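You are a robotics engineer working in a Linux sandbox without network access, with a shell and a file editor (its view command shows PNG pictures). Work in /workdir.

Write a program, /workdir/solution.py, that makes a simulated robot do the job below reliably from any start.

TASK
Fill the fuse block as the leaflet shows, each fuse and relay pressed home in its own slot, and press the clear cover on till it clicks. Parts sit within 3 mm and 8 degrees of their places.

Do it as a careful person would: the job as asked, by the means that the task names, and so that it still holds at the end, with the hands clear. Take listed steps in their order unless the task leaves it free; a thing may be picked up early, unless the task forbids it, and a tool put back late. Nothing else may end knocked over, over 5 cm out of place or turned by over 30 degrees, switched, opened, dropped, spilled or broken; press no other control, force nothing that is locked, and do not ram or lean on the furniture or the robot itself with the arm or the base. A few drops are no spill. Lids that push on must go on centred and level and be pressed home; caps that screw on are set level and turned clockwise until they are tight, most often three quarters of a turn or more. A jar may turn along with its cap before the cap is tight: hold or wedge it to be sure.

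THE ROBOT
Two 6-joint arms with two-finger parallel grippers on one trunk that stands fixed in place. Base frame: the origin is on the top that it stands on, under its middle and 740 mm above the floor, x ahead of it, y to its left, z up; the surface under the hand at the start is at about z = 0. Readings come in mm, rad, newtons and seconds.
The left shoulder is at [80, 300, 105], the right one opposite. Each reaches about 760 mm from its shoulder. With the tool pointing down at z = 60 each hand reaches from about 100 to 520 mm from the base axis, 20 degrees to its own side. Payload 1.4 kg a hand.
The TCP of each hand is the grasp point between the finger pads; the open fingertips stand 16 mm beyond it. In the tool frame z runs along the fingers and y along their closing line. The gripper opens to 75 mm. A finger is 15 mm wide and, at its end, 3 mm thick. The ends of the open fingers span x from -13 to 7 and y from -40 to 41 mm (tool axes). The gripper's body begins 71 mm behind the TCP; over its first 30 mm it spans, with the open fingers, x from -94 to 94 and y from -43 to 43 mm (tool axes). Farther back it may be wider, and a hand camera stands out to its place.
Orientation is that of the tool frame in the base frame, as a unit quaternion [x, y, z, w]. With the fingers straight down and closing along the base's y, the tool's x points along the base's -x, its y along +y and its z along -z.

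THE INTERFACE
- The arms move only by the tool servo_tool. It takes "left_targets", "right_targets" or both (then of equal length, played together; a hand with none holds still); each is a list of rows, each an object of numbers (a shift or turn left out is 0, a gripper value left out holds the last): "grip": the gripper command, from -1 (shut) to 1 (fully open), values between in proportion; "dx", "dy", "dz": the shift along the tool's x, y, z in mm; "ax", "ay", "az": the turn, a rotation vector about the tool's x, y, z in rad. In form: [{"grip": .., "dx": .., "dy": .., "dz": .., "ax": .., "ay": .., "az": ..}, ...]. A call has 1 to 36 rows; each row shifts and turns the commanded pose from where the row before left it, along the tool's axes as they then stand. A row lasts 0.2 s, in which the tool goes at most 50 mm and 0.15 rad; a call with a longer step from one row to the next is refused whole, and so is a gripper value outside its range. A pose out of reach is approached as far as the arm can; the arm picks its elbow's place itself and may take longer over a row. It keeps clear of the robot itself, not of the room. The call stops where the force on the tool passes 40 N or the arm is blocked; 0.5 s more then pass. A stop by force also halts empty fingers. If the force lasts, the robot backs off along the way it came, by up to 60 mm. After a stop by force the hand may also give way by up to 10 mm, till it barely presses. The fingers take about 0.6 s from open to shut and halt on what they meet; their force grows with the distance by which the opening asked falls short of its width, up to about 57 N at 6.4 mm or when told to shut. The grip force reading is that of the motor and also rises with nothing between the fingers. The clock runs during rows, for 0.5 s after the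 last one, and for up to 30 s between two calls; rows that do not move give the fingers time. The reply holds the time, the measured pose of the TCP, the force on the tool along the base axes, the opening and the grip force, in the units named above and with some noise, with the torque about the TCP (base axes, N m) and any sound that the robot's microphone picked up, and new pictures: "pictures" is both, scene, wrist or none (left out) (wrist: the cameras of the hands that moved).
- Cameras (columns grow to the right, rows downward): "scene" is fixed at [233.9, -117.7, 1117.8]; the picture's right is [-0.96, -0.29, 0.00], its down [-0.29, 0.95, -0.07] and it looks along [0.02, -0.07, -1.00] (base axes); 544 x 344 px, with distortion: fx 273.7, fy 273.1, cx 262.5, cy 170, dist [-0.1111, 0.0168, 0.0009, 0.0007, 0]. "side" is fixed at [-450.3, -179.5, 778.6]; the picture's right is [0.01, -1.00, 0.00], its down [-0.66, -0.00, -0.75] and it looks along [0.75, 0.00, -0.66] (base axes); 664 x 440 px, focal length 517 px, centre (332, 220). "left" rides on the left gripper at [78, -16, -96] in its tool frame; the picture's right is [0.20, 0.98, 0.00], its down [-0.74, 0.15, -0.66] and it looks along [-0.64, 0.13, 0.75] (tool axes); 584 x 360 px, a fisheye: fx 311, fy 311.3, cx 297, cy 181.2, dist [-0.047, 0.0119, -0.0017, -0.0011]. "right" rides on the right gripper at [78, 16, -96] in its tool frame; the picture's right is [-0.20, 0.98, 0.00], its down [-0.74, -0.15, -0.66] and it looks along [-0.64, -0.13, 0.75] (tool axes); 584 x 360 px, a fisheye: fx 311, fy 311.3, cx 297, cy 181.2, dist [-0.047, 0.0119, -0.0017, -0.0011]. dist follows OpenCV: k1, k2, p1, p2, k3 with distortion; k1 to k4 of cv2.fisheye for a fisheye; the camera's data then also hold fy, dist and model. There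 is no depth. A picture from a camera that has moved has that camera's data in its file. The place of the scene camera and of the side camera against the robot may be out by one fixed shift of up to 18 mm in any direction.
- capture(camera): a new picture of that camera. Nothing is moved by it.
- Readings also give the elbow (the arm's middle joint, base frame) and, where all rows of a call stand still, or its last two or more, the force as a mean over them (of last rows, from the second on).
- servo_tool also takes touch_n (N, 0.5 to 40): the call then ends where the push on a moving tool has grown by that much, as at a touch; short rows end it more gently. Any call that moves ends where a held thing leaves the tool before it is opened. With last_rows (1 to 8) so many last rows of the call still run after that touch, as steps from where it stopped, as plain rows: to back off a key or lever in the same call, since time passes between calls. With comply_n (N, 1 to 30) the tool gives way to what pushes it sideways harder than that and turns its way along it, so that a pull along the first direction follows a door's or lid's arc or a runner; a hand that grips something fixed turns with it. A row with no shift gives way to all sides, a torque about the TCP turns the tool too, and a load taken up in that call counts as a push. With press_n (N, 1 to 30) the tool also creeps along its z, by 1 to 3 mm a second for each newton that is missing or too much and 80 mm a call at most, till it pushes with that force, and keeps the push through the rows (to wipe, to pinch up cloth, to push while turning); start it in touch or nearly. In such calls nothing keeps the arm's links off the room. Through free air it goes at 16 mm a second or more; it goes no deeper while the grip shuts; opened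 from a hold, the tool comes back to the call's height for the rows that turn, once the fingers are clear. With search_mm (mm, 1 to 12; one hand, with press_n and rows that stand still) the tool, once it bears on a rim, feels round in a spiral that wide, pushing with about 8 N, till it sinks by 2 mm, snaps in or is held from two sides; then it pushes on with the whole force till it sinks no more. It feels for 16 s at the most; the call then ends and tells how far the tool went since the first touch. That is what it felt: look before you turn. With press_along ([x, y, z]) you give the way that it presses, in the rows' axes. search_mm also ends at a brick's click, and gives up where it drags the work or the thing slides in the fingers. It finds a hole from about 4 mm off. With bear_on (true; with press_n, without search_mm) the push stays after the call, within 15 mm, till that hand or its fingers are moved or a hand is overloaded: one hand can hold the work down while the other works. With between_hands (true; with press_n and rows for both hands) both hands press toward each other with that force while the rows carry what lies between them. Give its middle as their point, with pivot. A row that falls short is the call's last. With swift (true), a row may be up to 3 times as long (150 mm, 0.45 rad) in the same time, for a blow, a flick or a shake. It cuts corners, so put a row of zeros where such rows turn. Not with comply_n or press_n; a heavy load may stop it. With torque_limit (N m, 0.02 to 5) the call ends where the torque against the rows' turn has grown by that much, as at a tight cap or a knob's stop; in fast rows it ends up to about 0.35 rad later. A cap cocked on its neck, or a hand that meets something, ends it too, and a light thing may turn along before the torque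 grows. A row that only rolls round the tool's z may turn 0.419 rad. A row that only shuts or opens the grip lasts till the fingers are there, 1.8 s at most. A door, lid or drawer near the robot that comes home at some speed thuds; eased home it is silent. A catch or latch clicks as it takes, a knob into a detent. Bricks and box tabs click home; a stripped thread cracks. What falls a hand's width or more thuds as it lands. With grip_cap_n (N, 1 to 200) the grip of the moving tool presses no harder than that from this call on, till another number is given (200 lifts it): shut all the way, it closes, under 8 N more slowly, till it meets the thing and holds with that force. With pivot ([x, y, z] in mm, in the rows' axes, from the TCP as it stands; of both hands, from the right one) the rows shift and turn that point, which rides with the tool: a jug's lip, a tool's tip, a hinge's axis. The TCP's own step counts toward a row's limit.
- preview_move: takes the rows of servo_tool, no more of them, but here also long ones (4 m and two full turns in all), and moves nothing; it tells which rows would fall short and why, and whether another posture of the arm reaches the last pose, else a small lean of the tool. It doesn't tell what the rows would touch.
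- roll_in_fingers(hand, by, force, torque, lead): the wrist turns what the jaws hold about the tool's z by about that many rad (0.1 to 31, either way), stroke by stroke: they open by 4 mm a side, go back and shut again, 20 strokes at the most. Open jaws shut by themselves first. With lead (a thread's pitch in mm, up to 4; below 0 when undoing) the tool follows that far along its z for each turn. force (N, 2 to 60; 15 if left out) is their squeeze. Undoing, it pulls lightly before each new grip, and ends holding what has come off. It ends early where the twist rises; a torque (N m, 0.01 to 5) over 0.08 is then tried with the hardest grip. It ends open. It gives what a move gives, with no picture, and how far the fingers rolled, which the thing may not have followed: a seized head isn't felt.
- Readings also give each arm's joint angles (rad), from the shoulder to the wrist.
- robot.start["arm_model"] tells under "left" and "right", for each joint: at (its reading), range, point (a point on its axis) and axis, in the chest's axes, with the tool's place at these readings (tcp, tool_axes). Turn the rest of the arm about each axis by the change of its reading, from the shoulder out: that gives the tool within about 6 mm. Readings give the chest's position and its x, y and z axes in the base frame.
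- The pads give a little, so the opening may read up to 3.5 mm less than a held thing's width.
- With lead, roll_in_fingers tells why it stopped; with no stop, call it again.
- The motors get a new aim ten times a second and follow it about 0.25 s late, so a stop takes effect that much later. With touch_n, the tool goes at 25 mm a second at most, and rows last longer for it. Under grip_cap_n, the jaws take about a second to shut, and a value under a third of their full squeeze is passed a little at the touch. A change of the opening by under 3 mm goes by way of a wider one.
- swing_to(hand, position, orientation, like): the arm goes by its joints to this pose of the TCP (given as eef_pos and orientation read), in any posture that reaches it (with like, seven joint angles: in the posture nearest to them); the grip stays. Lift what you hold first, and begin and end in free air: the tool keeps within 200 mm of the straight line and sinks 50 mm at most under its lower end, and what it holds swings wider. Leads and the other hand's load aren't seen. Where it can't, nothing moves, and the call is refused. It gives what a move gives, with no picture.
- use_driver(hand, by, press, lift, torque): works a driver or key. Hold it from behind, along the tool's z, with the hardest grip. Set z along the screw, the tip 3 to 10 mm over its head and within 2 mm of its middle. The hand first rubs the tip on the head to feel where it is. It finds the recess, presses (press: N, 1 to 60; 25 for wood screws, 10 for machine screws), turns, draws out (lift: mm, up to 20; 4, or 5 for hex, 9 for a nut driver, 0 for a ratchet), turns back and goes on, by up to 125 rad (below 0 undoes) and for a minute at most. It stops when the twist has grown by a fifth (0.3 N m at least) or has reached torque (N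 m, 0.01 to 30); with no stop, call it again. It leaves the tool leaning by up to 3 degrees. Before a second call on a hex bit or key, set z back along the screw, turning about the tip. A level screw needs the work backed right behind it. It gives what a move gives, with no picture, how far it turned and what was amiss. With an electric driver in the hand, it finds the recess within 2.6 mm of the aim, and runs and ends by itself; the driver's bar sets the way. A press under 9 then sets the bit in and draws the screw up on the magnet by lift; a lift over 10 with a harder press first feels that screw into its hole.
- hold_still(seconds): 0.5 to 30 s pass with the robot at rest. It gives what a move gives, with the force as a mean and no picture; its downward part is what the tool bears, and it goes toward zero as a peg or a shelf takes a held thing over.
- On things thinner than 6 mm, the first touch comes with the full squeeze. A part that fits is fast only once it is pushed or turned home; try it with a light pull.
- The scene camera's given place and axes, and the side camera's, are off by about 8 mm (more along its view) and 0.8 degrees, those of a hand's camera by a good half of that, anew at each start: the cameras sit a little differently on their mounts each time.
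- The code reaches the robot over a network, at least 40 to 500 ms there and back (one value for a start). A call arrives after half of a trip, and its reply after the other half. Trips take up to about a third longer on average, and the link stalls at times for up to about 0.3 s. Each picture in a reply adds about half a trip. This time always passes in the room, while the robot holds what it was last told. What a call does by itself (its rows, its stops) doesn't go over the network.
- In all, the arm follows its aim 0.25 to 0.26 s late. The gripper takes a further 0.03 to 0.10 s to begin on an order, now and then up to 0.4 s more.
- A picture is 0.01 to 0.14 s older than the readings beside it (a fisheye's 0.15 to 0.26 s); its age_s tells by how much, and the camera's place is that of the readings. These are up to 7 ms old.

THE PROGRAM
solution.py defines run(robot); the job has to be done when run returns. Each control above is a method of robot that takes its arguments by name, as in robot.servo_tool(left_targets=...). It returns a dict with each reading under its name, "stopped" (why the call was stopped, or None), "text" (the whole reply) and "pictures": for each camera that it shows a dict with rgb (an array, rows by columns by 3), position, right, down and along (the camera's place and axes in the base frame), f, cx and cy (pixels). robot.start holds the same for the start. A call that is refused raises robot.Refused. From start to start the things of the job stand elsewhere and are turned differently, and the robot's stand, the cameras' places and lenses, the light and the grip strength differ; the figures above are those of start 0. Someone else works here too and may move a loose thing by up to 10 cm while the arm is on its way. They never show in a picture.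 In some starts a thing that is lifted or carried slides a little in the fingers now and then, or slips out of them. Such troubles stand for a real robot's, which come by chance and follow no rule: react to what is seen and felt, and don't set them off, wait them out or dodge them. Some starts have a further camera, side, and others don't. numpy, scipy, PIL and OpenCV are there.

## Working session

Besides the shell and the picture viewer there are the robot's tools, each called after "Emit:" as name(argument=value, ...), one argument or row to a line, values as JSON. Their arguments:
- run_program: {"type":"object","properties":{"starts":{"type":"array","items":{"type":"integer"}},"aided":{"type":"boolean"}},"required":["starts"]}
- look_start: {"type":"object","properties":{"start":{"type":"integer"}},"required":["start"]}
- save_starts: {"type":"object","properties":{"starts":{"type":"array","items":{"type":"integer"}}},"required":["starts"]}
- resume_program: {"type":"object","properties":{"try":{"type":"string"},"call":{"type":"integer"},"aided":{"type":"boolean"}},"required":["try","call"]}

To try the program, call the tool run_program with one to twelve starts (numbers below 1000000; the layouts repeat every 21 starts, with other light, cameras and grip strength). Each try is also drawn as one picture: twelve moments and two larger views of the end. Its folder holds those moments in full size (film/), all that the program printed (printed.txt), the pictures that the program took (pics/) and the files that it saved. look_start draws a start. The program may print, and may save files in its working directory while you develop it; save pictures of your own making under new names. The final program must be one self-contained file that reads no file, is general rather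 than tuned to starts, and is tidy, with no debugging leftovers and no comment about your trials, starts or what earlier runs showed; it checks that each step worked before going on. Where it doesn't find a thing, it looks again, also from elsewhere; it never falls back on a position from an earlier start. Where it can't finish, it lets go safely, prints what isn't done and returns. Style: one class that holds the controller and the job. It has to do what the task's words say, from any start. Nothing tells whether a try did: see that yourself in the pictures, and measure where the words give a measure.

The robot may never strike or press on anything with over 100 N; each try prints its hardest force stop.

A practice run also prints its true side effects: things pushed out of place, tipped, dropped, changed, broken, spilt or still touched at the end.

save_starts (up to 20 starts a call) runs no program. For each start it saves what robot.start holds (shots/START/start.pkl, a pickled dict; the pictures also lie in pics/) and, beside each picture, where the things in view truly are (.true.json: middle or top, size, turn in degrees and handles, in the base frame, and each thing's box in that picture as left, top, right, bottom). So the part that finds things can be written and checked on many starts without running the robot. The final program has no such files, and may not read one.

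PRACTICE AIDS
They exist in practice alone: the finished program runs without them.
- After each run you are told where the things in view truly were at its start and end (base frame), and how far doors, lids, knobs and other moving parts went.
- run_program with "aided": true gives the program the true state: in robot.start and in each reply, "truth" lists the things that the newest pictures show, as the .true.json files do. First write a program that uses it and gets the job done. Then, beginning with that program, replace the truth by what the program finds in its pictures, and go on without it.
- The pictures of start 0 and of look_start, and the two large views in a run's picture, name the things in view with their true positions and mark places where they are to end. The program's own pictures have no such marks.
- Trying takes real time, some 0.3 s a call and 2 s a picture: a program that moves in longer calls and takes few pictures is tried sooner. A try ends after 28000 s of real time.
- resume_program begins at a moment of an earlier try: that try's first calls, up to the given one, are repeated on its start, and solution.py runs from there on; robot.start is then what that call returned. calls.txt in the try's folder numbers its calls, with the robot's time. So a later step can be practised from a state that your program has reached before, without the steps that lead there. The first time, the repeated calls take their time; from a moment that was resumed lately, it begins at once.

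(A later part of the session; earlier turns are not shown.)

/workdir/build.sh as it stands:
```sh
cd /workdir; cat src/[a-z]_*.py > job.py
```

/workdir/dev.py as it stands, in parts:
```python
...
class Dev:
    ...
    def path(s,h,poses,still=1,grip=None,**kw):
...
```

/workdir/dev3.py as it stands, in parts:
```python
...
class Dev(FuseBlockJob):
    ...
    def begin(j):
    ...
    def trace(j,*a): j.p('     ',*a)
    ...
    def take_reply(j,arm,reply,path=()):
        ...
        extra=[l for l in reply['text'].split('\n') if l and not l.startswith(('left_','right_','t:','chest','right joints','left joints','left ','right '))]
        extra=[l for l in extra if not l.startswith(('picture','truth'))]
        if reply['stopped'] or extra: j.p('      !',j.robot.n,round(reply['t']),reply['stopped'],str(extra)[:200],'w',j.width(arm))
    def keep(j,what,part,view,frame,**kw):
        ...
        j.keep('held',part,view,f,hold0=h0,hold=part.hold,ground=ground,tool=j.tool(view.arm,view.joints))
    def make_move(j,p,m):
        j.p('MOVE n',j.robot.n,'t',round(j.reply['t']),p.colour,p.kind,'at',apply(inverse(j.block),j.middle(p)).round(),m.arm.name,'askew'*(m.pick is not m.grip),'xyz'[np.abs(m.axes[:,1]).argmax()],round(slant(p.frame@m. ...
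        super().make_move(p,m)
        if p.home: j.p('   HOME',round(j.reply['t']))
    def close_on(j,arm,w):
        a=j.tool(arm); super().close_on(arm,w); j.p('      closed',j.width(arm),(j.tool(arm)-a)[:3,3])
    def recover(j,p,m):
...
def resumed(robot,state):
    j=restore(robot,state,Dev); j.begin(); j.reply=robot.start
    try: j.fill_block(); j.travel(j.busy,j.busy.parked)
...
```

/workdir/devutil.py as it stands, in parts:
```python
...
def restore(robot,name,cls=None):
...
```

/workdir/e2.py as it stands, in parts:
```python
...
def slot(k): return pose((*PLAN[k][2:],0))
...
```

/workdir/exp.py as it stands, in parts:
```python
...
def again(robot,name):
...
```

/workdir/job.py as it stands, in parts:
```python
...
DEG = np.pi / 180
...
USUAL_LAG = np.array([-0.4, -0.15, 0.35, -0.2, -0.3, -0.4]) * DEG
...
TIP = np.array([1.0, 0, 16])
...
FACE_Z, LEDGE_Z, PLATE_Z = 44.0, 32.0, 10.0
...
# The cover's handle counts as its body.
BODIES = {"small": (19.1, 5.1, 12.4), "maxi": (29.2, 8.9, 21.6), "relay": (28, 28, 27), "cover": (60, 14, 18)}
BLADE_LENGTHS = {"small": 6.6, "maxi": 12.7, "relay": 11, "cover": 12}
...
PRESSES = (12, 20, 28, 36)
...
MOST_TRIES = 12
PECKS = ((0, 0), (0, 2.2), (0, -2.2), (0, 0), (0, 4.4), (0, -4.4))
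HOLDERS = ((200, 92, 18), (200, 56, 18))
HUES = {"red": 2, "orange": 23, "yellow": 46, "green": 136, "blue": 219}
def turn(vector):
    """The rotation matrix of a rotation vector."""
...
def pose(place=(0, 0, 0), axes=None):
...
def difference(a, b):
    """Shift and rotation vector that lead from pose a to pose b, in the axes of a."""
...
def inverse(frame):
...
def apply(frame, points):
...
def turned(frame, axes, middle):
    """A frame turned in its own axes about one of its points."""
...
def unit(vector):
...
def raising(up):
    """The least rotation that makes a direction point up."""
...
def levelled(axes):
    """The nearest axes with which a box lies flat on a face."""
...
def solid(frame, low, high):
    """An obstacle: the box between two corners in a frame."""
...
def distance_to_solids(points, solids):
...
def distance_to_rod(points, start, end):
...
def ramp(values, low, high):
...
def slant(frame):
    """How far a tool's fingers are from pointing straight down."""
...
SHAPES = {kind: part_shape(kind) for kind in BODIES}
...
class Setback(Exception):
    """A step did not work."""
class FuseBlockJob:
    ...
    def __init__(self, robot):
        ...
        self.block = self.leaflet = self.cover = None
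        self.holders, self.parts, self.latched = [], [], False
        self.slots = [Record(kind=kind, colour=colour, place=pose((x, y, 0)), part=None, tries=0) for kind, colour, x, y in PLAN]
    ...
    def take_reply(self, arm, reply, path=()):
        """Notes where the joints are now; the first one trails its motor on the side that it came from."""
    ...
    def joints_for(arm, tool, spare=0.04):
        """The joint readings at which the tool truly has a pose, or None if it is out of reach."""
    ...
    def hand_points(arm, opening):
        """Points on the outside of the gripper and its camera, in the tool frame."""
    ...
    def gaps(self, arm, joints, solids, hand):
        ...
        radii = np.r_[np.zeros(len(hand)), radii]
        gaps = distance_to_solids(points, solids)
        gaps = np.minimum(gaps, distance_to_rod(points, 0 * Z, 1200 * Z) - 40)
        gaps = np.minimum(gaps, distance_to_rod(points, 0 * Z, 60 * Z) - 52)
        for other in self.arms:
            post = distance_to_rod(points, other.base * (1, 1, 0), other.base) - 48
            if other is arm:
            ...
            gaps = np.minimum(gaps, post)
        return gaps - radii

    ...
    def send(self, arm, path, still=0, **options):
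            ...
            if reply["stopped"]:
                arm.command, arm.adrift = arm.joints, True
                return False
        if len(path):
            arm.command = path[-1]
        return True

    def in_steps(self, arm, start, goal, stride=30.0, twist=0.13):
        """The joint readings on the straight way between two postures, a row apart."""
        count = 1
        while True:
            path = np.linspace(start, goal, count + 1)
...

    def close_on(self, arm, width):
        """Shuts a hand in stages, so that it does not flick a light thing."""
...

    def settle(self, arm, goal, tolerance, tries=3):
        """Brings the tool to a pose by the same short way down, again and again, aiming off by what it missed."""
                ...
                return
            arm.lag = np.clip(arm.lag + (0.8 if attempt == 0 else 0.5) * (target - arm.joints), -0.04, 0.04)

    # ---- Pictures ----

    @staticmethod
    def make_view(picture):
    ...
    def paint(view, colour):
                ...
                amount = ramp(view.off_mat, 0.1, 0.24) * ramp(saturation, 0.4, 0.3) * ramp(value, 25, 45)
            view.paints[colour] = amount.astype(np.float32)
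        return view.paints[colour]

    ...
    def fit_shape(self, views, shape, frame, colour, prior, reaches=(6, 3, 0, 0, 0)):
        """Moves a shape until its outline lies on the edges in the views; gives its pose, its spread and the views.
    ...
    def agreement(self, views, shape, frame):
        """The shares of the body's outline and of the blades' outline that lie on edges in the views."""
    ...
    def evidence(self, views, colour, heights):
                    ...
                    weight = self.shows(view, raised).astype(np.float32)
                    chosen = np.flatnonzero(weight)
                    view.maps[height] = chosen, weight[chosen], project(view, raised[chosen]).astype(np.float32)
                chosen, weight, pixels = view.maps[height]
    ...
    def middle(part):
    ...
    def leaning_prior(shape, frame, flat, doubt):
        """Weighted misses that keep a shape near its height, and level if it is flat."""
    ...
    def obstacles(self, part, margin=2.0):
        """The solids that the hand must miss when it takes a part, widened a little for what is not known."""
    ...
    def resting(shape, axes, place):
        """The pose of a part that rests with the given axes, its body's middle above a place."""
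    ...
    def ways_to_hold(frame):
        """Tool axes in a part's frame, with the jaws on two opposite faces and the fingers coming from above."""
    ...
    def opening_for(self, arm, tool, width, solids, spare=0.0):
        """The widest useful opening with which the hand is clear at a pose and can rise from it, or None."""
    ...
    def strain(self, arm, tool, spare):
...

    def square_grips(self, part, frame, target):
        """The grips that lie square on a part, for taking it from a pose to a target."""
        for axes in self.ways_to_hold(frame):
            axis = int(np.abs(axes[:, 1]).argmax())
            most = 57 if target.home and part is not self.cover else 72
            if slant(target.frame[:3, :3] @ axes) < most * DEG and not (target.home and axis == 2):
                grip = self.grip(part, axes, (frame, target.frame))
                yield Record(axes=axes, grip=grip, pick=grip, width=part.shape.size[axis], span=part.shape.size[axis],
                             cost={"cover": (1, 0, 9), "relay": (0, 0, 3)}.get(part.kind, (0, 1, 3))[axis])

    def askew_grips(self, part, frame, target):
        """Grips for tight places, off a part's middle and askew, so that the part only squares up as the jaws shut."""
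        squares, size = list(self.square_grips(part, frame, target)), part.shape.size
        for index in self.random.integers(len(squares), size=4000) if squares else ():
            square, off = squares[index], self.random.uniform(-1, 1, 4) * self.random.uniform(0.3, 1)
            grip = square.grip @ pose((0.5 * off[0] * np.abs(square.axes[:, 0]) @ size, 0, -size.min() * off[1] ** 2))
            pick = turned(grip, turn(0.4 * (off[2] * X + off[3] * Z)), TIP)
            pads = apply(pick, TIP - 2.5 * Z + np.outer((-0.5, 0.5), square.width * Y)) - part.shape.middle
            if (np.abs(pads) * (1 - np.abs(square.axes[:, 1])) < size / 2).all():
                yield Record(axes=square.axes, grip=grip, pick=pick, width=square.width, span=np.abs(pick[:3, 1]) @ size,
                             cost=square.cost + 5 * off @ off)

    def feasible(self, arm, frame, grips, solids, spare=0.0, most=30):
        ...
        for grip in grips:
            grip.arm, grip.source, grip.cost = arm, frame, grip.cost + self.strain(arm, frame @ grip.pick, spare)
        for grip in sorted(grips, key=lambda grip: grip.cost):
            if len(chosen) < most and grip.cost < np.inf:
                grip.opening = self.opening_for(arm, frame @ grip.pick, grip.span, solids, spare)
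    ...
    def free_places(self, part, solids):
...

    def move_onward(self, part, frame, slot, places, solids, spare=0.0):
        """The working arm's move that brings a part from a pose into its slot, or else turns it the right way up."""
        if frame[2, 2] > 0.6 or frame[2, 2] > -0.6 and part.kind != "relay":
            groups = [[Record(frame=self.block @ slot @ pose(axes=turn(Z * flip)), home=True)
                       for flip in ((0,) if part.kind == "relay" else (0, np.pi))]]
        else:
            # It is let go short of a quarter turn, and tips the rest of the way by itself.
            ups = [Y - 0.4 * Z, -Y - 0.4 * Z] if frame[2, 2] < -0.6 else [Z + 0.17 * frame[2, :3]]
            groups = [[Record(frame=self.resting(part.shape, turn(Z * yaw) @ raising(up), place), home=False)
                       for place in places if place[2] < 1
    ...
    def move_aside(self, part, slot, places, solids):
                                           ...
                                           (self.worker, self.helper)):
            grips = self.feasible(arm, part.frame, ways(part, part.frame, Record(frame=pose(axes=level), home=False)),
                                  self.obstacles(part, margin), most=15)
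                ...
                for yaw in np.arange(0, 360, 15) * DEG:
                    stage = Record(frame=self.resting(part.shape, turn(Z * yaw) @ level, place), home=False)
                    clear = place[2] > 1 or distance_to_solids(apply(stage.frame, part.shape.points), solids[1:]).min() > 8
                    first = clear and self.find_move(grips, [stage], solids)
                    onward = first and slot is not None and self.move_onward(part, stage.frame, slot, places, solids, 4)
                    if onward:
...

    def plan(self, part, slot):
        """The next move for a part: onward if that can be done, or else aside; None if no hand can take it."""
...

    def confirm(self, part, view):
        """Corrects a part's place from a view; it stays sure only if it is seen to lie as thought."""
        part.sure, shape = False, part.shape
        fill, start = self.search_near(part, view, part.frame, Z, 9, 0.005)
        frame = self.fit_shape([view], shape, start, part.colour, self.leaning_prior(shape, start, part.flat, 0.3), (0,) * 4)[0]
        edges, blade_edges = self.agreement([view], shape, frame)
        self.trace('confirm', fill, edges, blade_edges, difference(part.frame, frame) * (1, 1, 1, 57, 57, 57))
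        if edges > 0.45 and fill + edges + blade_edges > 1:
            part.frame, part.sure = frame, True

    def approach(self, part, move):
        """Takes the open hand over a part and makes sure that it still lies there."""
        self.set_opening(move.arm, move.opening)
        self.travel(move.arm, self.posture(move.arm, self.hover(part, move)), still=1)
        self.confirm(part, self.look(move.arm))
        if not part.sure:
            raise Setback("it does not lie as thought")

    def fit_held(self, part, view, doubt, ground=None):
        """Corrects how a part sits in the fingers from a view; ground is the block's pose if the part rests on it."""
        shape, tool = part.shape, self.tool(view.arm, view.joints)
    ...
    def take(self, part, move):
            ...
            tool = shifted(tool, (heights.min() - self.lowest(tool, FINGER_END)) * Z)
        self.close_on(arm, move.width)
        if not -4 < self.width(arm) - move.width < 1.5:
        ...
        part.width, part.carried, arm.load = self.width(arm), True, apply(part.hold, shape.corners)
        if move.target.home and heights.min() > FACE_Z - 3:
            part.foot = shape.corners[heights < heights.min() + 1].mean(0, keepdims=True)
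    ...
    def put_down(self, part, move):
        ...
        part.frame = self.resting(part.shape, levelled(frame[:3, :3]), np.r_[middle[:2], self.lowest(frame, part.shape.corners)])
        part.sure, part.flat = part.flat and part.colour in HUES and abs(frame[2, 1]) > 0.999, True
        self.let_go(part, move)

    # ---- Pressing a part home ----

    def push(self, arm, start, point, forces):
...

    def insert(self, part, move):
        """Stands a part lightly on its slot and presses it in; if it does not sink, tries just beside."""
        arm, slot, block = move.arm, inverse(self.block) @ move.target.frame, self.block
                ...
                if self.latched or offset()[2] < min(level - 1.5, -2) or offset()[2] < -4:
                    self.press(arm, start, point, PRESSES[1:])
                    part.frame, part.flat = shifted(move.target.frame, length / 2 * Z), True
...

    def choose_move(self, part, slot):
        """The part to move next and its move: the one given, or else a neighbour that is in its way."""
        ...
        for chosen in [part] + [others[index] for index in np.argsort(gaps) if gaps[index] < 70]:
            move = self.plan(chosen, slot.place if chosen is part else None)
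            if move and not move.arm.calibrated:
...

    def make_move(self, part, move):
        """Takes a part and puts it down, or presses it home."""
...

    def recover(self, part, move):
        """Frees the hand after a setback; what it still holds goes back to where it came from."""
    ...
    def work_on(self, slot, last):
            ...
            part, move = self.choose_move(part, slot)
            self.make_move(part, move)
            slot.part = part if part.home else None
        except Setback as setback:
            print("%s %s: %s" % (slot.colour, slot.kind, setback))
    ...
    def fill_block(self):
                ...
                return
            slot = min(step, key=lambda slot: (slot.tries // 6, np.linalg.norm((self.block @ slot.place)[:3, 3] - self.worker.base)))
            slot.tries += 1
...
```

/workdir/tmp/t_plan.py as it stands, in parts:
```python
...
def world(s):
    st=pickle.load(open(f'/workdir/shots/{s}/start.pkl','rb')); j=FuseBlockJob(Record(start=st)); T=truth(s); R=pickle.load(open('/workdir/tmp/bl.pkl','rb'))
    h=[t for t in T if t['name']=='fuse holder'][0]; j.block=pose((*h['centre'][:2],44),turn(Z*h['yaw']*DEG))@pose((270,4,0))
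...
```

```bash
cd /workdir && cat tmp/sub.py && cat > tmp/ed1.py <<'EOF'
import sys; sys.path.insert(0,'/workdir/tmp')
from sub import *
sub('a_head','"cover": (60, 14, 18)}','"cover": (58.6, 13.2, 17.4)}')
sub('a_head','PECKS = ((0, 0), (0, 2.2), (0, -2.2), (0, 0), (0, 4.4), (0, -4.4))','PECKS = ((0, 0), (0, 2.2), (0, -2.2), (2.2, 0), (-2.2, 0), (0, 4.4), (0, -4.4))')
sub('b_motion','self.holders, self.parts, self.latched = [], [], False','self.holders, self.parts, self.latched, self.shyness = [], [], False, 0')
sub('b_motion','''        gaps = distance_to_solids(points, solids)
        gaps = np.minimum(gaps, distance_to_rod(points, 0 * Z, 1200 * Z) - 40)
        gaps = np.minimum(gaps, distance_to_rod(points, 0 * Z, 60 * Z) - 52)
''','''        gaps = np.minimum(distance_to_rod(points, 0 * Z, 1200 * Z) - 40, distance_to_rod(points, 0 * Z, 60 * Z) - 52)
''')
sub('b_motion','other.base) - 48','other.base) - 57')
sub('b_motion','        return gaps - radii','        return np.minimum(gaps - self.shyness, distance_to_solids(points, solids)) - radii')
sub('b_motion','''                arm.command, arm.adrift = arm.joints, True
                return False
''','''                arm.command, arm.adrift = arm.joints, True
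                return False
            short = re.search(r"out of reach.*?row (\\d+)", reply["text"])
            if short and len(path):
                # The robot keeps clear of itself by more than was thought, and has dropped the remaining rows.
                row = min(first + int(short[1]), len(path))
                arm.command, arm.adrift = np.mean([arm.command, *path][row - 1:row + 1], 0), True
                self.shyness = min(self.shyness + 6, 24)
                return False
''')
between('b_motion','    def close_on(','    def settle(','''    def shut(self, arm):
        """Shuts a hand in one go, which leaves a standing fuse no time to topple."""
        arm.opening = 0.0
        self.take_reply(arm, self.robot.servo_tool(**{arm.name + "_targets": [{"grip": -1.0}] * 2}))

''')
sub('b_motion','''target - arm.joints), -0.04, 0.04)
''','''target - arm.joints), -0.04, 0.04)
        if np.linalg.norm(miss) > 7:
            arm.lag, arm.adrift = USUAL_LAG.copy(), True
            raise Setback("the hand does not get to its place")
''')
sub('h_hand','self.close_on(arm, move.width)','self.shut(arm)')
# planning
sub('g_plan','''            most = 57 if target.home and part is not self.cover else 72
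            if slant(target.frame[:3, :3] @ axes) < most * DEG and not (target.home and axis == 2):''','''            most = 72 if not target.slot else 27 if part is self.cover else 57
            if slant(target.frame[:3, :3] @ axes) < most * DEG and not (target.slot and axis == 2):''')
sub('g_plan','''grip.cost + self.strain(arm, frame @ grip.pick, spare)
''','''grip.cost + self.strain(arm, frame @ grip.pick, spare)
            grip.cost += 4 * max(0.0, -(frame @ grip.pick)[2, 0] - 0.3)  # a low camera judges distance badly
''')
sub('g_plan','''            groups = [[Record(frame=self.block @ slot @ pose(axes=turn(Z * flip)), home=True)
                       for flip in ((0,) if part.kind == "relay" else (0, np.pi))]]
''','''            groups = [self.seats(slot)]
''')
sub('g_plan','@ raising(up), place), home=False)','@ raising(up), place), slot=None)')
sub('g_plan','Record(frame=pose(axes=level), home=False)','Record(frame=pose(axes=level), slot=None)')
sub('g_plan','@ level, place), home=False)','@ level, place), slot=None)')
sub('g_plan','onward = first and slot is not None and self','onward = first and slot and self')
sub('g_plan','''    def move_onward(''','''    def seats(self, slot):
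        """The targets that a slot offers: only a relay has a wrong way round."""
        return [Record(frame=self.block @ slot.place @ pose(axes=turn(Z * flip)), slot=slot)
                for flip in ((0,) if slot.kind == "relay" else (0, np.pi))]

    def move_onward(''')
between('g_plan','    def plan(',None,'''    def slots_for(self, part, slot, solids):
        """The slots that a part may be taken to: its own, or for a fuse also an empty one in which to take a new grip.

        A fuse that lies goes in with the hand leaning, for which there may be no room beside the arm's post.
        """
        if part.colour not in HUES:
            return [slot]
        others = [other for other in self.slots if other.kind == slot.kind and not other.part and other is not slot]
        slots = [slot] + sorted(others, key=lambda other: -self.distance_to_slot(other))
        if part.frame[2, 2] > 0.6:
            return slots
        lying = pose(axes=turn(X * np.pi / 2))
        for each in slots:
            for seat in self.seats(each):
                for grip in self.square_grips(part, lying, seat):
                    if slant(lying @ grip.grip) < 42 * DEG and (lying @ grip.grip)[2, 0] > 0 and self.opening_for(
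                            self.worker, seat.frame @ grip.grip, grip.width, solids, 4):
                        return [each]
        return [slot]

    def distance_to_slot(self, slot):
        return np.linalg.norm(apply(self.block, slot.place[:3, 3]) - self.worker.base)

    def plan(self, part, slot):
        """The next move for a part: onward if that can be done, or else aside; None if no hand can take it."""
        solids = self.obstacles(part)
        places, slots = self.free_places(part, solids), self.slots_for(part, slot, solids) if slot else [None]
        moves = (self.move_onward(part, part.frame, each, places, solids) for each in slots if each)
        return next(filter(None, moves), None) or self.move_aside(part, slots[0], places, solids)
''')
# hand
between('h_hand','    def confirm(','    def approach(','''    def confirm(self, part, view):
        """Corrects a part's place from a view; it stays sure only if it is seen to lie as thought.

        Less is asked of a part that was found in the same place again.
        """
        part.sure, shape = False, part.shape
        grazing = ramp(unit(view.pose[:3, 3] - self.middle(part))[2], 0.7, 0.3)
        fill, start = self.search_near(part, view, part.frame, Z, 9, 0.005)
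        lying = self.leaning_prior(shape, part.frame, part.flat, 0.3 + grazing)

        def prior(frame):
            return np.r_[lying(frame), grazing * (apply(frame, shape.middle) - self.middle(part))[:2] / 0.4]

        frame = self.fit_shape([view], shape, start, part.colour, prior, (0,) * 4)[0]
        edges, blade_edges = self.agreement([view], shape, frame)
        self.trace('confirm', fill, edges, blade_edges, grazing, difference(part.frame, frame) * (1, 1, 1, 57, 57, 57))
        if min(edges - 0.45, (fill + edges + blade_edges - 1) / 2.5) > -0.1 * min(part.failures, 2):
            part.frame, part.sure = frame, True

''')
sub('h_hand','if move.target.home and heights.min() > FACE_Z - 3:','if move.target.slot and heights.min() > FACE_Z - 3 and part.frame[2, 2] < 0.6:')
sub('h_hand','''        part.sure, part.flat = part.flat and part.colour in HUES and abs(frame[2, 1]) > 0.999, True
''','''        part.sure = arm is self.worker and part.flat and part.colour in HUES and abs(frame[2, 1]) > 0.999
        part.flat = True
''')
sub('h_hand','''    def insert(self, part, move):
        """Stands a part lightly on its slot and presses it in; if it does not sink, tries just beside."""''','''    def insert(self, part, move, forces):
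        """Stands a part lightly on its slot and, once it sinks, presses it in with some forces; else tries just beside."""''')
sub('h_hand','self.press(arm, start, point, PRESSES[1:])','self.press(arm, start, point, forces)')
sub('y_job','self.plan(chosen, slot.place if chosen is part else None)','self.plan(chosen, slot if chosen is part else None)')
between('y_job','    def make_move(','    def recover(','''    def make_move(self, part, move, slot):
        """Takes a part and puts it down, or stands it in a slot; in its own slot it is pressed home."""
        self.use(move.arm)
        self.approach(part, move)
        part.sure = False
        self.take(part, move)
        if not move.target.slot:
            return self.put_down(part, move)
        if move.target.slot is not slot:
            return self.insert(part, move, ())
        self.insert(part, move, PRESSES[1:])
        if not self.latched:
            self.press_from_above(part)
        if not self.latched:
            raise Setback("it does not click home")
        part.frame, part.home, part.sure = move.target.frame, True, True
        slot.part, self.shyness = part, 0

''')
sub('y_job','''            self.make_move(part, move)
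            slot.part = part if part.home else None
''','''            self.make_move(part, move, slot)
''')
sub('y_job','np.linalg.norm((self.block @ slot.place)[:3, 3] - self.worker.base)))','self.distance_to_slot(slot)))')
EOF
python3 tmp/ed1.py && sh build.sh && python3 tmp/lint.py job.py; grep -n "\.home" job.py | cut -c1-140; cat tmp/t_plan.py | head -30
```

```text
def sub(p,old,new):
    p='/workdir/src/'+p; s=open(p).read(); assert s.count(old)==1,(p,s.count(old),old); open(p,'w').write(s.replace(old,new))
def between(p,a,b,new):
    p='/workdir/src/'+p; s=open(p).read(); i=s.index(a); k=s.index(b,i) if b else len(s); open(p,'w').write(s[:i]+new+s[k:])
1525:            most = 57 if target.home and part is not self.cover else 72
1526:            if slant(target.frame[:3, :3] @ axes) < most * DEG and not (target.home and axis == 2):
1706:        if move.target.home and heights.min() > FACE_Z - 3:
1863:            parts = [part for part in self.parts + [self.cover] if part and part.kind == slot.kind and not part.home]
1875:        others = [other for other in self.parts + [self.cover] if other and other is not part and not other.home]
1894:        if not move.target.home:
1901:        part.frame, part.home, part.sure = move.target.frame, True, True
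1929:            slot.part = part if part.home else None
import sys; sys.path[:0]=['/workdir']
from devutil import *
from cam import truth
def world(s):
    st=pickle.load(open(f'/workdir/shots/{s}/start.pkl','rb')); j=FuseBlockJob(Record(start=st)); T=truth(s); R=pickle.load(open('/workdir/tmp/bl.pkl','rb'))
    h=[t for t in T if t['name']=='fuse holder'][0]; j.block=pose((*h['centre'][:2],44),turn(Z*h['yaw']*DEG))@pose((270,4,0))
    if s in(4,5): j.block=R[s][0]
    L=[t for t in T if t['name']=='leaflet'][0]; j.leaflet=pose((*L['centre'][:2],0),turn(Z*L['yaw']*DEG))@pose((0,-96.5,0))
    j.worker,j.helper=sorted(j.arms,key=lambda arm: np.linalg.norm(j.block[:3,3]-arm.base))
    j.helper.command=np.array([-j.helper.sign*1.95,-0.4,1.7,1.3,0,0]); j.worker.command=np.array([-j.worker.sign*1.95,-0.4,1.7,1.3,0,0])
    load_truth(j,T,np.eye(4)); return j
if __name__=='__main__':
  for s in map(int,sys.argv[1:]):
    j=world(s); o=[]; t0=time.time()
    for kind,colour,x,y in PLAN+(('cover','black',0,0),):
        c=[p for p in j.parts+[j.cover] if p and p.kind==kind and p.colour==colour and not p.home]
        if not c: o.append('--'); continue
        p=c[0]; slot=pose((x,y,36*(kind=='cover'))); txt=kind[0]+colour[0]+':'
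        for k in range(5):
            t1=time.time()
            try: m=j.plan(p,slot)
            except Setback: txt+='FAIL'; break
            txt+='%s%s%d/%d%s'%('H' if m.arm is j.helper else '','xyz'[np.abs(m.axes[:,1]).argmax()],round(slant(p.frame@m.grip)/DEG),round(slant(m.target.frame@m.grip)/DEG),'' if m.target.home else ('F,' if m.target.frame[2,3]>40 else 'T,'))
            if time.time()-t1>5: txt+='(%ds)'%(time.time()-t1)
            p.frame=m.target.frame
            if m.target.home: break
        p.home=True; p.frame=j.block@slot; o.append(txt)
    print(s,' '.join(o),round(time.time()-t0),flush=True)Traceback (most recent call last):
  File "/workdir/tmp/ed1.py", line 3, in <module>
    sub('a_head','"cover": (60, 14, 18)}','"cover": (58.6, 13.2, 17.4)}')
    ~~~^^^^^^^^^^^^^^^^^^^^^^^^^^^^^^^^^^^^^^^^^^^^^^^^^^^^^^^^^^^^^^^^^^
  File "/workdir/tmp/sub.py", line 2, in sub
    p='/workdir/src/'+p; s=open(p).read(); assert s.count(old)==1,(p,s.count(old),old); open(p,'w').write(s.replace(old,new))
                           ~~~~^^^
FileNotFoundError: [Errno 2] No such file or directory: '/workdir/src/a_head'
```

```bash
cd /workdir && sed -i "s#p='/workdir/src/'+p;#p='/workdir/src/'+p+'.py'*(not p.endswith('.py'));#" tmp/sub.py && python3 tmp/ed1.py && sh build.sh && python3 tmp/lint.py job.py; cat > tmp/t_plan2.py <<'EOF'
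from t_plan import *
W=pickle.load(open('/workdir/tmp/worlds.pkl','rb'))
def seen_world(s):
    j=world(s)
    if s in W:
        L=W[s]; j.arms,j.block,j.leaflet=L['arms'],L['block'],L['leaflet']; j.holders,j.cover,j.parts=L['holders'],L['cover'],L['parts']
        j.worker=next(a for a in j.arms if a.name==L['worker']); j.helper=next(a for a in j.arms if a.name!=L['worker'])
        for a in j.arms: a.parked=np.array([-a.sign*1.95,-0.4,1.7,1.3,0,0])
        for p in j.parts+[j.cover]: p.shape=SHAPES[p.kind]
    for p in j.parts+[j.cover]:
        if p: p.failures=0
    for a in j.arms: a.calibrated=True
    return j
if __name__=='__main__':
  for s in map(int,sys.argv[1:]):
    j=seen_world(s); o=[]; t0=time.time(); j.survey=j.use=lambda *a: None
    for slot in sorted(j.slots,key=lambda s:(list(BODIES).index(s.kind),j.distance_to_slot(s))):
        txt='%s%s%+d:'%(slot.kind[0],slot.colour[0],slot.place[0,3]); p=None
        for k in range(5):
            t1=time.time(); p=j.choose_part(slot,p)
            if p is None: txt+='--'; break
            try: q,m=j.choose_move(p,slot)
            except Setback: txt+='FAIL'; break
            txt+='%s%s%s%s%d%s/%d%s'%('N'*(q is not p),'H'*(m.arm is j.helper),'~'*(m.pick is not m.grip),'xyz'[np.abs(m.axes[:,1]).argmax()],round(slant(q.frame@m.pick)/DEG),'v'*int((q.frame@m.pick)[2,0]<-.5),round(slant(m.target.frame@m.grip)/DEG),'' if m.target.slot is slot else 'S%+d,'%m.target.slot.place[0,3] if m.target.slot else ('F,' if m.target.frame[2,3]>40 else 'T,'))
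            if m.pick is not m.grip: txt+='[c%.1f o%.0f]'%(m.cost,m.opening-m.span)
            if time.time()-t1>8: txt+='(%ds)'%(time.time()-t1)
            q.frame=m.target.frame; q.sure=True
            if not m.target.slot:
                R=levelled(q.frame[:3,:3])
                if q.kind=='small' and R[2,2]>.9: R=R@turn(X*np.pi/2)
                q.frame=j.resting(q.shape,R,j.middle(q)*(1,1,0)+j.lowest(q.frame,q.shape.corners)*Z)
            if m.target.slot is slot: break
        if p: p.home=p.sure=True; p.frame=j.block@slot.place; slot.part=p
        o.append(txt)
    print(s,'d%d'%j.distance_to_slot(j.slots[-1]),' '.join(x for x in o if not re.fullmatch(r'.*:[xy]\d{1,2}/\d{1,2}',x) or int(x.split('/')[-1])>20),round(time.time()-t0),flush=True)
EOF
cd tmp; export OMP_NUM_THREADS=1; (timeout 570 python3 t_plan2.py 0 2 4 6 8 10 12 14 16 18 20 > p1.txt 2>&1 &  timeout 570 python3 t_plan2.py 1 3 5 7 9 11 13 15 17 19 > p2.txt 2>&1; wait); cat p1.txt p2.txt
```

```text
0 d287 sy+0:y40/40 mo+0:z30v/30T,x35/55 mg+58:x0/0F,x40/50 rg+58:y30v/30T,x0/0 7
2 d251 sy+0:x35/33T,x0/0F,x40/50 sr-70:z17/15F,x40/50 mg+58:x15/15F,x40/50 mo+0:x35v/35F,x45/45 mg-58:x5/5F,x40/50 rw-58:-- 5
4 d324 sb+35:x35v/55 sr+70:z0/0F,x40/50 mg-58:x0/0F,x40/50 mo+0:x0/0F,x40/50 mg+58:x0/0F,x40/50 rw-58:~y36/30T,[c9.7 o5]y35/45T,y0/0 rg+58:y0/0T,y35/45T,y0/0 cb+0:y40v/40F,y5/5 10
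6 d324 mg-58:x0/0F,x35/55 mo+0:x35/55 mg+58:x10/10F,x35/55 cb+0:y50v/50F,y0/0 3
8 d324 sb-35:x25/25 sr+70:z0/0F,x40/50 mg-58:x15/15F,x40/50 mo+0:x0/0F,x40/50 mg+58:x5/5F,x35/55 rg+0:y25/25 cb+0:x50v/50F,y0/0 4
10 d324 mg-58:x0/0F,x40/50 mo+0:x0/0F,x45/45 mg+58:z10/10T,x35/55 rg+0:x25/25 cb+0:y50v/50F,y0/0 9
12 d274 sy+0:z10/10F,x45/45 sr-70:FAIL mg+58:z30v/30F,x35/55 mo+0:x0/0F,x35/55 mg-58:x0/0F,x40/50 rg+0:y0/0T,y35/45T,x5/5 cb+0:y25/25 21
14 d257 mo+0:x5/5F,x35/55 mg-58:x35/55 mg+58:z25/25F,x40/50 rg+58:-- cb+0:y40v/40F,y5/5 2
16 d308 sb+35:x25/25 mg+58:Hz30v/30F,x40/50 mo+0:z40v/40F,x40/50 mg-58:Hz18/0T,x0/0F,x45/45 cb+0:y25/25 8
18 d262 mg+58:x0/0F,x40/50 mo+0:x0/0F,x40/50 mg-58:x6/5F,x40/50 cb+0:y35v/35F,y15/15 4
20 d324 sr+70:x10/10F,x40/50 mg-58:x10/10F,x40/50 mo+0:x0/0F,x40/50 mg+58:z0/0T,x35/55 cb+0:x50v/50F,y0/0 10
1 d239 sy+0:x30v/30 mg+58:x0/0F,x40/50 mo+0:z20/20F,x40/50 mg-58:x5/5F,x35/55 3
3 d324 sy+0:x35v/35F,x45/45 sb+35:x10/10F,x40/50 mg-58:x10/10F,x35/55 mo+0:x10/10F,x40/50 mg+58:x35/55 cb+0:y50v/50F,y0/0 4
5 d253 sr+70:x35v/35S-70,x0/0 sb-35:Hx5/5T,x35v/55 sr-70:z20/20F,x40/50 mg+58:z40v/40F,x35/55 mo+0:x17/5F,x40/50 mg-58:x5/5F,x35/55 4
7 d302 mg-58:x0/0F,x40/50 mo+0:x0/0F,x40/50 mg+58:x0/0F,x35/55 cb+0:y50v/50F,y0/0 4
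9 d322 mg-58:x0/0F,x40/50 mo+0:z18/0F,x45/45 mg+58:x0/0F,x40/50 cb+0:y45v/45F,y0/0 6
11 d319 sb+35:x0/0F,x40/50 mg-58:x0/0F,x40/50 mo+0:x25/25F,x40/50 mg+58:x35/55 rw-58:-- cb+0:y40v/40F,y10/10 3
13 d324 mg-58:x35/55 mo+0:x10/10F,x45/45 mg+58:x15/15F,x45/45 cb+0:y65v/65F,y0/0 4
15 d331 sy+0:-- sr+70:x20/20F,x40/50 mg-58:x10/10F,x40/50 mo+0:x12/10F,x40/50 mg+58:x35/55 rg+0:y40v/40 rg+58:y5/5T,x0/0 cb+0:y60v/60F,y10/10 5
17 d326 mo+0:x35/55 mg+58:x0/0F,x40/50 cb+0:x60v/60F,y0/0 3
19 d229 mg+58:~x5/5F,[c1.3 o14]x40/50 mo+0:x0/0F,x40/50 mg-58:x0/0F,x40/50 rg+0:x25/55T,y0/0 5
```

```bash
cd /workdir && cat > tmp/ed2.py <<'EOF'
import sys; sys.path.insert(0,'/workdir/tmp')
from sub import *
between('g_plan','    def square_grips(','    def askew_grips(','''    def square_grips(self, part, frame, target):
        """The grips that lie square on a part, for taking it from a pose to a target.

        One for a slot leaves the blades free, and has the camera high over a part that lies, to judge its place well.
        """
        most = 72 if not target.slot else 27 if part is self.cover else 57
        for axes in self.ways_to_hold(frame):
            axis = int(np.abs(axes[:, 1]).argmax())
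            unfit = target.slot and (axis == 2 or frame[2, 2] < 0.6 and frame[2, :3] @ axes[:, 0] < -0.35)
            if slant(target.frame[:3, :3] @ axes) < most * DEG and not unfit:
                grip = self.grip(part, axes, (frame, target.frame))
                yield Record(axes=axes, grip=grip, pick=grip, width=part.shape.size[axis], span=part.shape.size[axis],
                             cost={"cover": (1, 0, 9), "relay": (0, 0, 3)}.get(part.kind, (0, 1, 3))[axis])

''')
sub('g_plan','''            grip.cost += 4 * max(0.0, -(frame @ grip.pick)[2, 0] - 0.3)  # a low camera judges distance badly
''','')
sub('g_plan','''                    if slant(lying @ grip.grip) < 42 * DEG and (lying @ grip.grip)[2, 0] > 0 and self.opening_for(
                            self.worker, seat.frame @ grip.grip, grip.width, solids, 4):
''','''                    tool = seat.frame @ grip.grip
                    if slant(tool) > 48 * DEG and self.opening_for(self.worker, tool, grip.width, solids, 4):
''')
EOF
python3 tmp/ed2.py && sh build.sh && cd tmp && cat > t_12.py <<'EOF'
from t_plan2 import *
j=seen_world(12); j.survey=j.use=lambda *a: None
print(j.block.round(2), j.worker.base)
for p in j.parts: print(p.kind,p.colour,apply(inverse(j.block),j.middle(p)).round(),j.middle(p).round(),p.frame[2,:3].round(2),p.sure)
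for p in j.parts:
  if p.kind=='small' and p.colour=='red':
    for sh in (0,-9):
        j.shyness=sh; m=j.plan(p,j.slots[0]); print(sh,m and (m.arm.name,m.cost,m.opening,slant(p.frame@m.pick)/DEG))
EOF
export OMP_NUM_THREADS=1; python3 t_12.py & python3 t_plan2.py 4 5 14 19 1 2 18; wait
```

```text
4 d324 sb+35:x0/0F,x40/50 sr+70:z0/0F,x40/50 mg-58:x0/0F,x40/50 mo+0:x0/0F,x40/50 mg+58:x0/0F,x40/50 rw-58:~y46v/45T,[c8.2 o14]y35/45T,y0/0 rg+58:y0/0T,y35/45T,y0/0 cb+0:y40v/40F,y5/5 9
5 d253 sr+70:x35v/35S-70,x0/0 sb-35:Hx5/5T,x0/0F,x40/50 sr-70:z20/20F,x40/50 mg+58:z40v/40F,x35/55 mo+0:x17/5F,x40/50 mg-58:x5/5F,x35/55 4
14 d257 mo+0:x5/5F,x35/55 mg-58:x35/55 mg+58:z25/25F,x40/50 rg+58:-- cb+0:y40v/40F,y5/5 2
19 d229 mg+58:~x5/5F,[c1.3 o14]x40/50 mo+0:x0/0F,x40/50 mg-58:x0/0F,x40/50 rg+0:x25/55T,y0/0 4
1 d239 sy+0:x30v/30 mg+58:x0/0F,x40/50 mo+0:z20/20F,x40/50 mg-58:x5/5F,x35/55 2
2 d251 sy+0:x35/33T,x0/0F,x40/50 sr-70:z17/15F,x40/50 mg+58:x15/15F,x40/50 mo+0:x35v/35F,x45/45 mg-58:x5/5F,x40/50 rw-58:-- 4
18 d262 mg+58:x0/0F,x40/50 mo+0:x0/0F,x40/50 mg-58:x6/5F,x40/50 cb+0:y35v/35F,y15/15 3
[[  -0.      1.      0.    320.61]
 [  -1.     -0.      0.   -218.46]
 [   0.      0.      1.     44.  ]
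 [   0.      0.      0.      1.  ]] [  60. -300.  105.]
small red [-200.   41.  -19.] [362. -19.  25.] [0. 0. 1.] True
small blue [ -46. -108.  -31.] [ 213. -172.   13.] [0. 0. 1.] True
small yellow [-113.   18.  -31.] [ 338. -105.   13.] [ 0.  1. -0.] True
small blue [-175.   98.  -31.] [419. -44.  13.] [0. 0. 1.] True
small red [  7. -74. -31.] [ 247. -225.   13.] [-0.  1. -0.] True
maxi green [-423.  -39.  -40.] [282. 204.   4.] [0. 1. 0.] True
maxi orange [-245.   98.  -40.] [419.  27.   4.] [0. 1. 0.] True
maxi green [-188. -126.  -40.] [195. -30.   4.] [0. 1. 0.] True
relay white [  94. -129.  -20.] [ 191. -312.   24.] [0. 0. 1.] True
relay grey [ 223. -174.  -20.] [ 146. -441.   24.] [0. 0. 1.] True
relay grey [204.  72. -30.] [ 392. -422.   14.] [-1.   -0.01 -0.  ] True
0 ('right', np.float64(0.012128346821193566), np.float64(33.1), np.float64(0.0))
-9 ('right', np.float64(0.012128346821193566), np.float64(33.1), np.float64(0.0))
0 None
-9 None
```

```bash
cd /workdir/tmp && cat plan.txt | grep "^12" ; cat > t_12.py <<'EOF'
from t_plan2 import *
for j in (seen_world(12),world(12)):
  j.survey=j.use=lambda *a: None
  p=[p for p in j.parts if p.kind=='small' and p.colour=='red' and p.frame[2,2]<.5][0]; p.failures=0
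  print((inverse(j.block)@p.frame).round(2))
  level=levelled(p.frame[:3,:3]); T=Record(frame=pose(axes=level),slot=None)
  for ways,margin in ((j.square_grips,2),(j.askew_grips,1.5),(j.askew_grips,.5),(j.askew_grips,0)):
    for arm in (j.worker,j.helper):
      for sh in (0,-9):
        j.shyness=sh; g=j.feasible(arm,p.frame,ways(p,p.frame,T),j.obstacles(p,margin),most=15); print(margin,arm.name,sh,len(g),[(round(x.cost,1),round(x.opening-x.span),round(slant(p.frame@x.pick)/DEG)) for x in g[:3]])
EOF
python3 t_12.py | grep -v " 0 \[\]"
```

```text
12 sr:x0/0 sb:x0/0 sy:FAIL sb:x0/0 sr:FAIL mg:z25/25F,x40/50 mo:x5/5F,x40/50 mg:x0/0F,x40/50 rw:y0/0 rg:x0/0 rg:x50/40T,x0/0 cb:y20/20 4
[[ -0.98  -0.    -0.19   7.76]
 [ -0.19  -0.     0.98 -79.82]
 [ -0.     1.    -0.   -31.4 ]
 [  0.     0.     0.     1.  ]]
1.5 right 0 2 [(np.float64(5.4), 14, 30), (np.float64(9.0), 14, 36)]
1.5 right -9 2 [(np.float64(5.1), 14, 36), (np.float64(8.0), 5, 46)]
0.5 right 0 10 [(np.float64(2.8), 14, 30), (np.float64(3.2), 14, 30), (np.float64(3.7), 14, 26)]
0.5 right -9 10 [(np.float64(3.3), 7, 35), (np.float64(3.4), 14, 35), (np.float64(3.5), 14, 25)]
0 right 0 9 [(np.float64(2.0), 14, 25), (np.float64(2.1), 10, 30), (np.float64(2.7), 14, 35)]
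0 right -9 7 [(np.float64(4.5), 14, 22), (np.float64(4.7), 14, 40), (np.float64(5.7), 14, 46)]
[[ -0.98   0.    -0.19   7.55]
 [ -0.19  -0.     0.98 -79.85]
 [  0.     1.     0.   -31.45]
 [  0.     0.     0.     1.  ]]
1.5 right 0 2 [(np.float64(5.4), 14, 30), (np.float64(8.9), 14, 36)]
1.5 right -9 3 [(np.float64(5.1), 14, 36), (np.float64(7.7), 10, 50), (np.float64(8.0), 5, 46)]
0.5 right 0 8 [(np.float64(2.8), 14, 30), (np.float64(3.2), 14, 30), (np.float64(3.7), 14, 26)]
0.5 right -9 11 [(np.float64(3.3), 7, 35), (np.float64(3.4), 14, 35), (np.float64(3.5), 14, 25)]
0 right 0 9 [(np.float64(2.0), 10, 25), (np.float64(2.1), 10, 30), (np.float64(2.7), 14, 35)]
0 right -9 7 [(np.float64(4.5), 14, 22), (np.float64(4.7), 14, 40), (np.float64(5.7), 14, 46)]
```

```bash
cd /workdir/tmp && cat > t_12.py <<'EOF'
from t_plan2 import *
j=seen_world(12)
p=[p for p in j.parts if p.kind=='small' and p.colour=='red' and p.frame[2,2]<.5][0]; p.failures=0
level=levelled(p.frame[:3,:3]); T=Record(frame=pose(axes=level),slot=None); S=j.obstacles(p); places=j.free_places(p,S); print(len(places))
g=j.feasible(j.worker,p.frame,j.askew_grips(p,p.frame,T),j.obstacles(p,.5),most=15)
for x in g[:4]:
    print(x.axes.round(2).tolist(),x.grip[:3,3],x.pick[:3,3])
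    for place in places[:7:3]:
        st=j.resting(p.shape,level,place); tool=st@x.grip; q=j.joints_for(j.worker,tool)
        if q is not None:
            hand=j.hand_points(j.worker,x.width+14); gg=j.gaps(j.worker,q,S,hand); need=np.linalg.norm((hand-TIP)*(1,0,1),axis=1)*.035-.8; i=(gg[:len(hand)]-need).argmin(); print('  ',place.round(),gg[i],need[i],hand[i])
EOF
python3 t_12.py
```

```text
16
[[0.0, 1.0, 0.0], [-0.64, 0.0, -0.77], [-0.77, 0.0, 0.64]] [-0.   12.   -1.91] [ 2.76 11.79 -1.78]
   [ 354. -219.   44.] -1.9217130318556315 -0.6075 [ 6.5  19.55 16.  ]
   [ 354. -149.   44.] -1.922790814153558 -0.6075 [ 6.5  19.55 16.  ]
   [  95. -653.    0.] -1.8911048742922887 -0.6075 [  6.5  -19.55  16.  ]
[[0.0, 1.0, 0.0], [-0.5, 0.0, -0.87], [-0.87, 0.0, 0.5]] [-0.   13.74 -1.53] [ 1.96 13.72 -1.31]
   [ 354. -219.   44.] -0.8421188069310972 -0.6075 [ 6.5  19.55 16.  ]
   [ 354. -149.   44.] -0.8426993466116031 -0.6075 [ 6.5  19.55 16.  ]
   [  95. -653.    0.] -0.8223468725854772 -0.6075 [  6.5  -19.55  16.  ]
[[0.0, 1.0, 0.0], [-0.64, 0.0, -0.77], [-0.77, 0.0, 0.64]] [-0.   12.   -1.64] [ 2.55 12.01 -1.28]
   [ 354. -219.   44.] -1.9237785137707348 -0.6075 [ 6.5  19.55 16.  ]
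   [ 354. -149.   44.] -1.9248511304740106 -0.6075 [ 6.5  19.55 16.  ]
   [  95. -653.    0.] -1.8931701773263256 -0.6075 [  6.5  -19.55  16.  ]
[[-0.0, -1.0, 0.0], [0.57, -0.0, -0.82], [0.82, -0.0, 0.57]] [-0.01 12.56 -4.09] [ 4.18 12.46 -3.32]
   [  95. -653.    0.] -2.300902826437948 -0.5025 [-7.5  19.55 16.  ]
```

```bash
cd /workdir && cat > tmp/ed3.py <<'EOF'
import sys; sys.path.insert(0,'/workdir/tmp')
from sub import *
between('g_plan','            grip = square.grip @ pose((0.5','            pads = apply(pick','''            shift = (0.5 * off[0] * np.abs(square.axes[:, 0]) @ size, 0, -size.min() * off[1] ** 2)
            pick = turned(square.grip @ pose(shift), turn(0.4 * (off[2] * X + off[3] * Z)), TIP)
''')
sub('g_plan','''                yield Record(axes=square.axes, grip=grip, pick=pick, width=square.width, span=np.abs(pick[:3, 1]) @ size,
                             cost=square.cost + 5 * off @ off)''','''                yield Record(**dict(vars(square), pick=pick, span=np.abs(pick[:3, 1]) @ size, cost=square.cost + 5 * off @ off))''')
sub('h_hand','''        part.sure = arm is self.worker and part.flat and part.colour in HUES and abs(frame[2, 1]) > 0.999
        part.flat = True
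        self.let_go(part, move)
''','''        part.flat = True
        self.let_go(part, move)
''')
sub('y_job','''            return self.put_down(part, move)
''','''            known = move.arm is self.worker and move.pick is move.grip and part.flat and part.colour in HUES
            self.put_down(part, move)
            part.sure = known and abs(part.frame[2, 1]) > 0.999
            return
''')
sub('y_job','''            return self.insert(part, move, ())
''','''            self.insert(part, move, ())
            return
''')
sub('y_job','''            self.let_go(part, move)
        part.sure = False

''','''            self.let_go(part, move)

''')
# dev log
s=open('/workdir/dev3.py').read()
s=s.replace("""        extra=[l for l in extra if not l.startswith(('picture','truth'))]
""","""        extra=[l for l in extra if not l.startswith(('picture','truth','stops so far'))]+[l for l in reply['text'].split('\\n') if l.startswith(('left ','right ')) and 'joints allow' not in l]
""")
s=s.replace("def make_move(j,p,m):","def make_move(j,p,m,slot):").replace("super().make_move(p,m)","super().make_move(p,m,slot)").replace("'HOME' if m.target.home else 'to'","'HOME' if m.target.slot is slot else 'SLOT' if m.target.slot else 'to'")
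s=s.replace("def close_on(j,arm,w):","def shut(j,arm):").replace("super().close_on(arm,w)","super().shut(arm)")
s=s.replace("reply['stopped'],str(extra)[:200]","(reply['stopped'] or '')[:90],str(extra)[:200]")
s=s.replace("j=restore(robot,state,Dev); j.begin(); j.reply=robot.start","j=restore(robot,state,Dev); j.begin(); j.reply=robot.start; j.shyness=getattr(j,'shyness',0)\n    if j.cover: j.cover.shape=SHAPES['cover']")
open('/workdir/dev3.py','w').write(s)
EOF
python3 tmp/ed3.py && sh build.sh && python3 tmp/lint.py job.py; cd tmp; export OMP_NUM_THREADS=1; python3 t_plan2.py 12 4 19 & (for r in 035_start0 035_start4 035_start13 035_start15 035_start5; do python3 t_hover.py $r | grep "cover\|190\|259" | head -3; done); wait
```

```text
190 green maxi confirm 0.26 0.44 0.2 0.0 [ 0.09  0.52 -0.09  0.84 -0.31  0.4 ]
12 d274 sy+0:z10/10F,x45/45 sr-70:~x30v/30F,[c6.8 o14]x40/50 mg+58:z30v/30F,x35/55 mo+0:x0/0F,x35/55 mg-58:x0/0F,x40/50 rg+0:y0/0T,y35/45T,x5/5 cb+0:y25/25 7
479 black cover confirm 0.39 0.86 0.12 0.63 [ 0.49  0.75 -1.39 -0.12  0.05  0.21]
491 black cover confirm 0.42 0.73 0.2 0.61 [ 0.75 -0.16 -0.74 -0.15  0.08 -0.73]
506 black cover confirm 0.42 0.88 0.15 0.61 [ 0.69  0.39 -0.64 -0.1   0.09  0.41]
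4 d324 sb+35:x0/0F,x40/50 sr+70:z0/0F,x40/50 mg-58:x0/0F,x40/50 mo+0:x0/0F,x40/50 mg+58:x0/0F,x40/50 rw-58:~y46v/45T,[c8.2 o14]y35/45T,y0/0 rg+58:y0/0T,y35/45T,y0/0 cb+0:y40v/40F,y5/5 9
19 d229 mg+58:~x5/5F,[c1.3 o14]x40/50 mo+0:x0/0F,x40/50 mg-58:x0/0F,x40/50 rg+0:x25/55T,y0/0 4
544 black cover confirm 0.09 0.67 0.03 1.0 [ 0.47 -0.52 -1.47 -0.11  0.08  0.38]
559 black cover confirm -0.14 0.74 0.07 1.0 [ 0.99  1.04 -1.57 -0.05 -0.06  0.65]
574 black cover confirm -0.15 0.66 0.04 1.0 [ 0.15 -1.69 -1.34 -0.05 -0.04  0.19]
512 black cover confirm -0.2 0.81 0.04 1.0 [ 0.36 -0.76 -1.55 -0.15 -0.03  0.02]
524 black cover confirm -0.25 0.86 0.03 1.0 [ 0.58  0.96 -1.88 -0.07 -0.09  0.31]
539 black cover confirm -0.26 0.85 0.03 1.0 [ 0.67  1.46 -1.42 -0.06 -0.03 -0.29]
259 blue small confirm 0.83 0.65 0.62 0.79 [ 0.43  2.21 -0.37 -0.    0.63 -0.03]
```

```bash
cd /workdir && cat > tmp/ed4.py <<'EOF'
import sys; sys.path.insert(0,'/workdir/tmp')
from sub import *
sub('h_hand','if min(edges - 0.45, (fill + edges + blade_edges - 1) / 2.5) > -0.1 * min(part.failures, 2):','if edges > 0.45 + 0.17 * ramp(fill + blade_edges, 0.55, 0.2) - 0.1 * min(part.failures, 2):')
between('y_job','    def choose_move(','            move = self.plan(','''    def loose_near(self, place, reach, part):
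        """The loose parts within reach of a place, apart from one, the nearest first."""
        others = [other for other in self.parts + [self.cover] if other and other is not part and not other.home]
        gaps = [distance_to_solids(place[None], [solid(other.frame, *each) for each in other.shape.boxes])[0] for other in others]
        return [others[index] for index in np.argsort(gaps) if gaps[index] < reach]

    def choose_move(self, part, slot):
        """The part to move next and its move: one that lies on the slot, the one given, or a neighbour in its way."""
        on_slot = self.loose_near(apply(self.block, slot.place[:3, 3]), part.shape.size[0] / 2 + 3, part)
        for chosen in on_slot + [part] + self.loose_near(self.middle(part), 70, part):
''')
sub('f_find','chosen = np.flatnonzero(weight)\n','chosen = np.flatnonzero(weight).astype(np.int32)\n')
sub('e_fit','            view.paints[colour] = amount.astype(np.float32)\n','''            for old in list(view.paints)[:-1]:
                del view.paints[old]
            view.paints[colour] = amount.astype(np.float32)
''')
EOF
python3 tmp/ed4.py && sh build.sh && python3 tmp/lint.py job.py; cat > solution.py <<'EOF'
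import sys; sys.path.insert(0,'/workdir')
from dev3 import whole as run
EOF
du -sh runs; df -h /workdir | tail -1
```

```text
4.6G	runs
/dev/vda        252G  6.5G   75G   8% /
```

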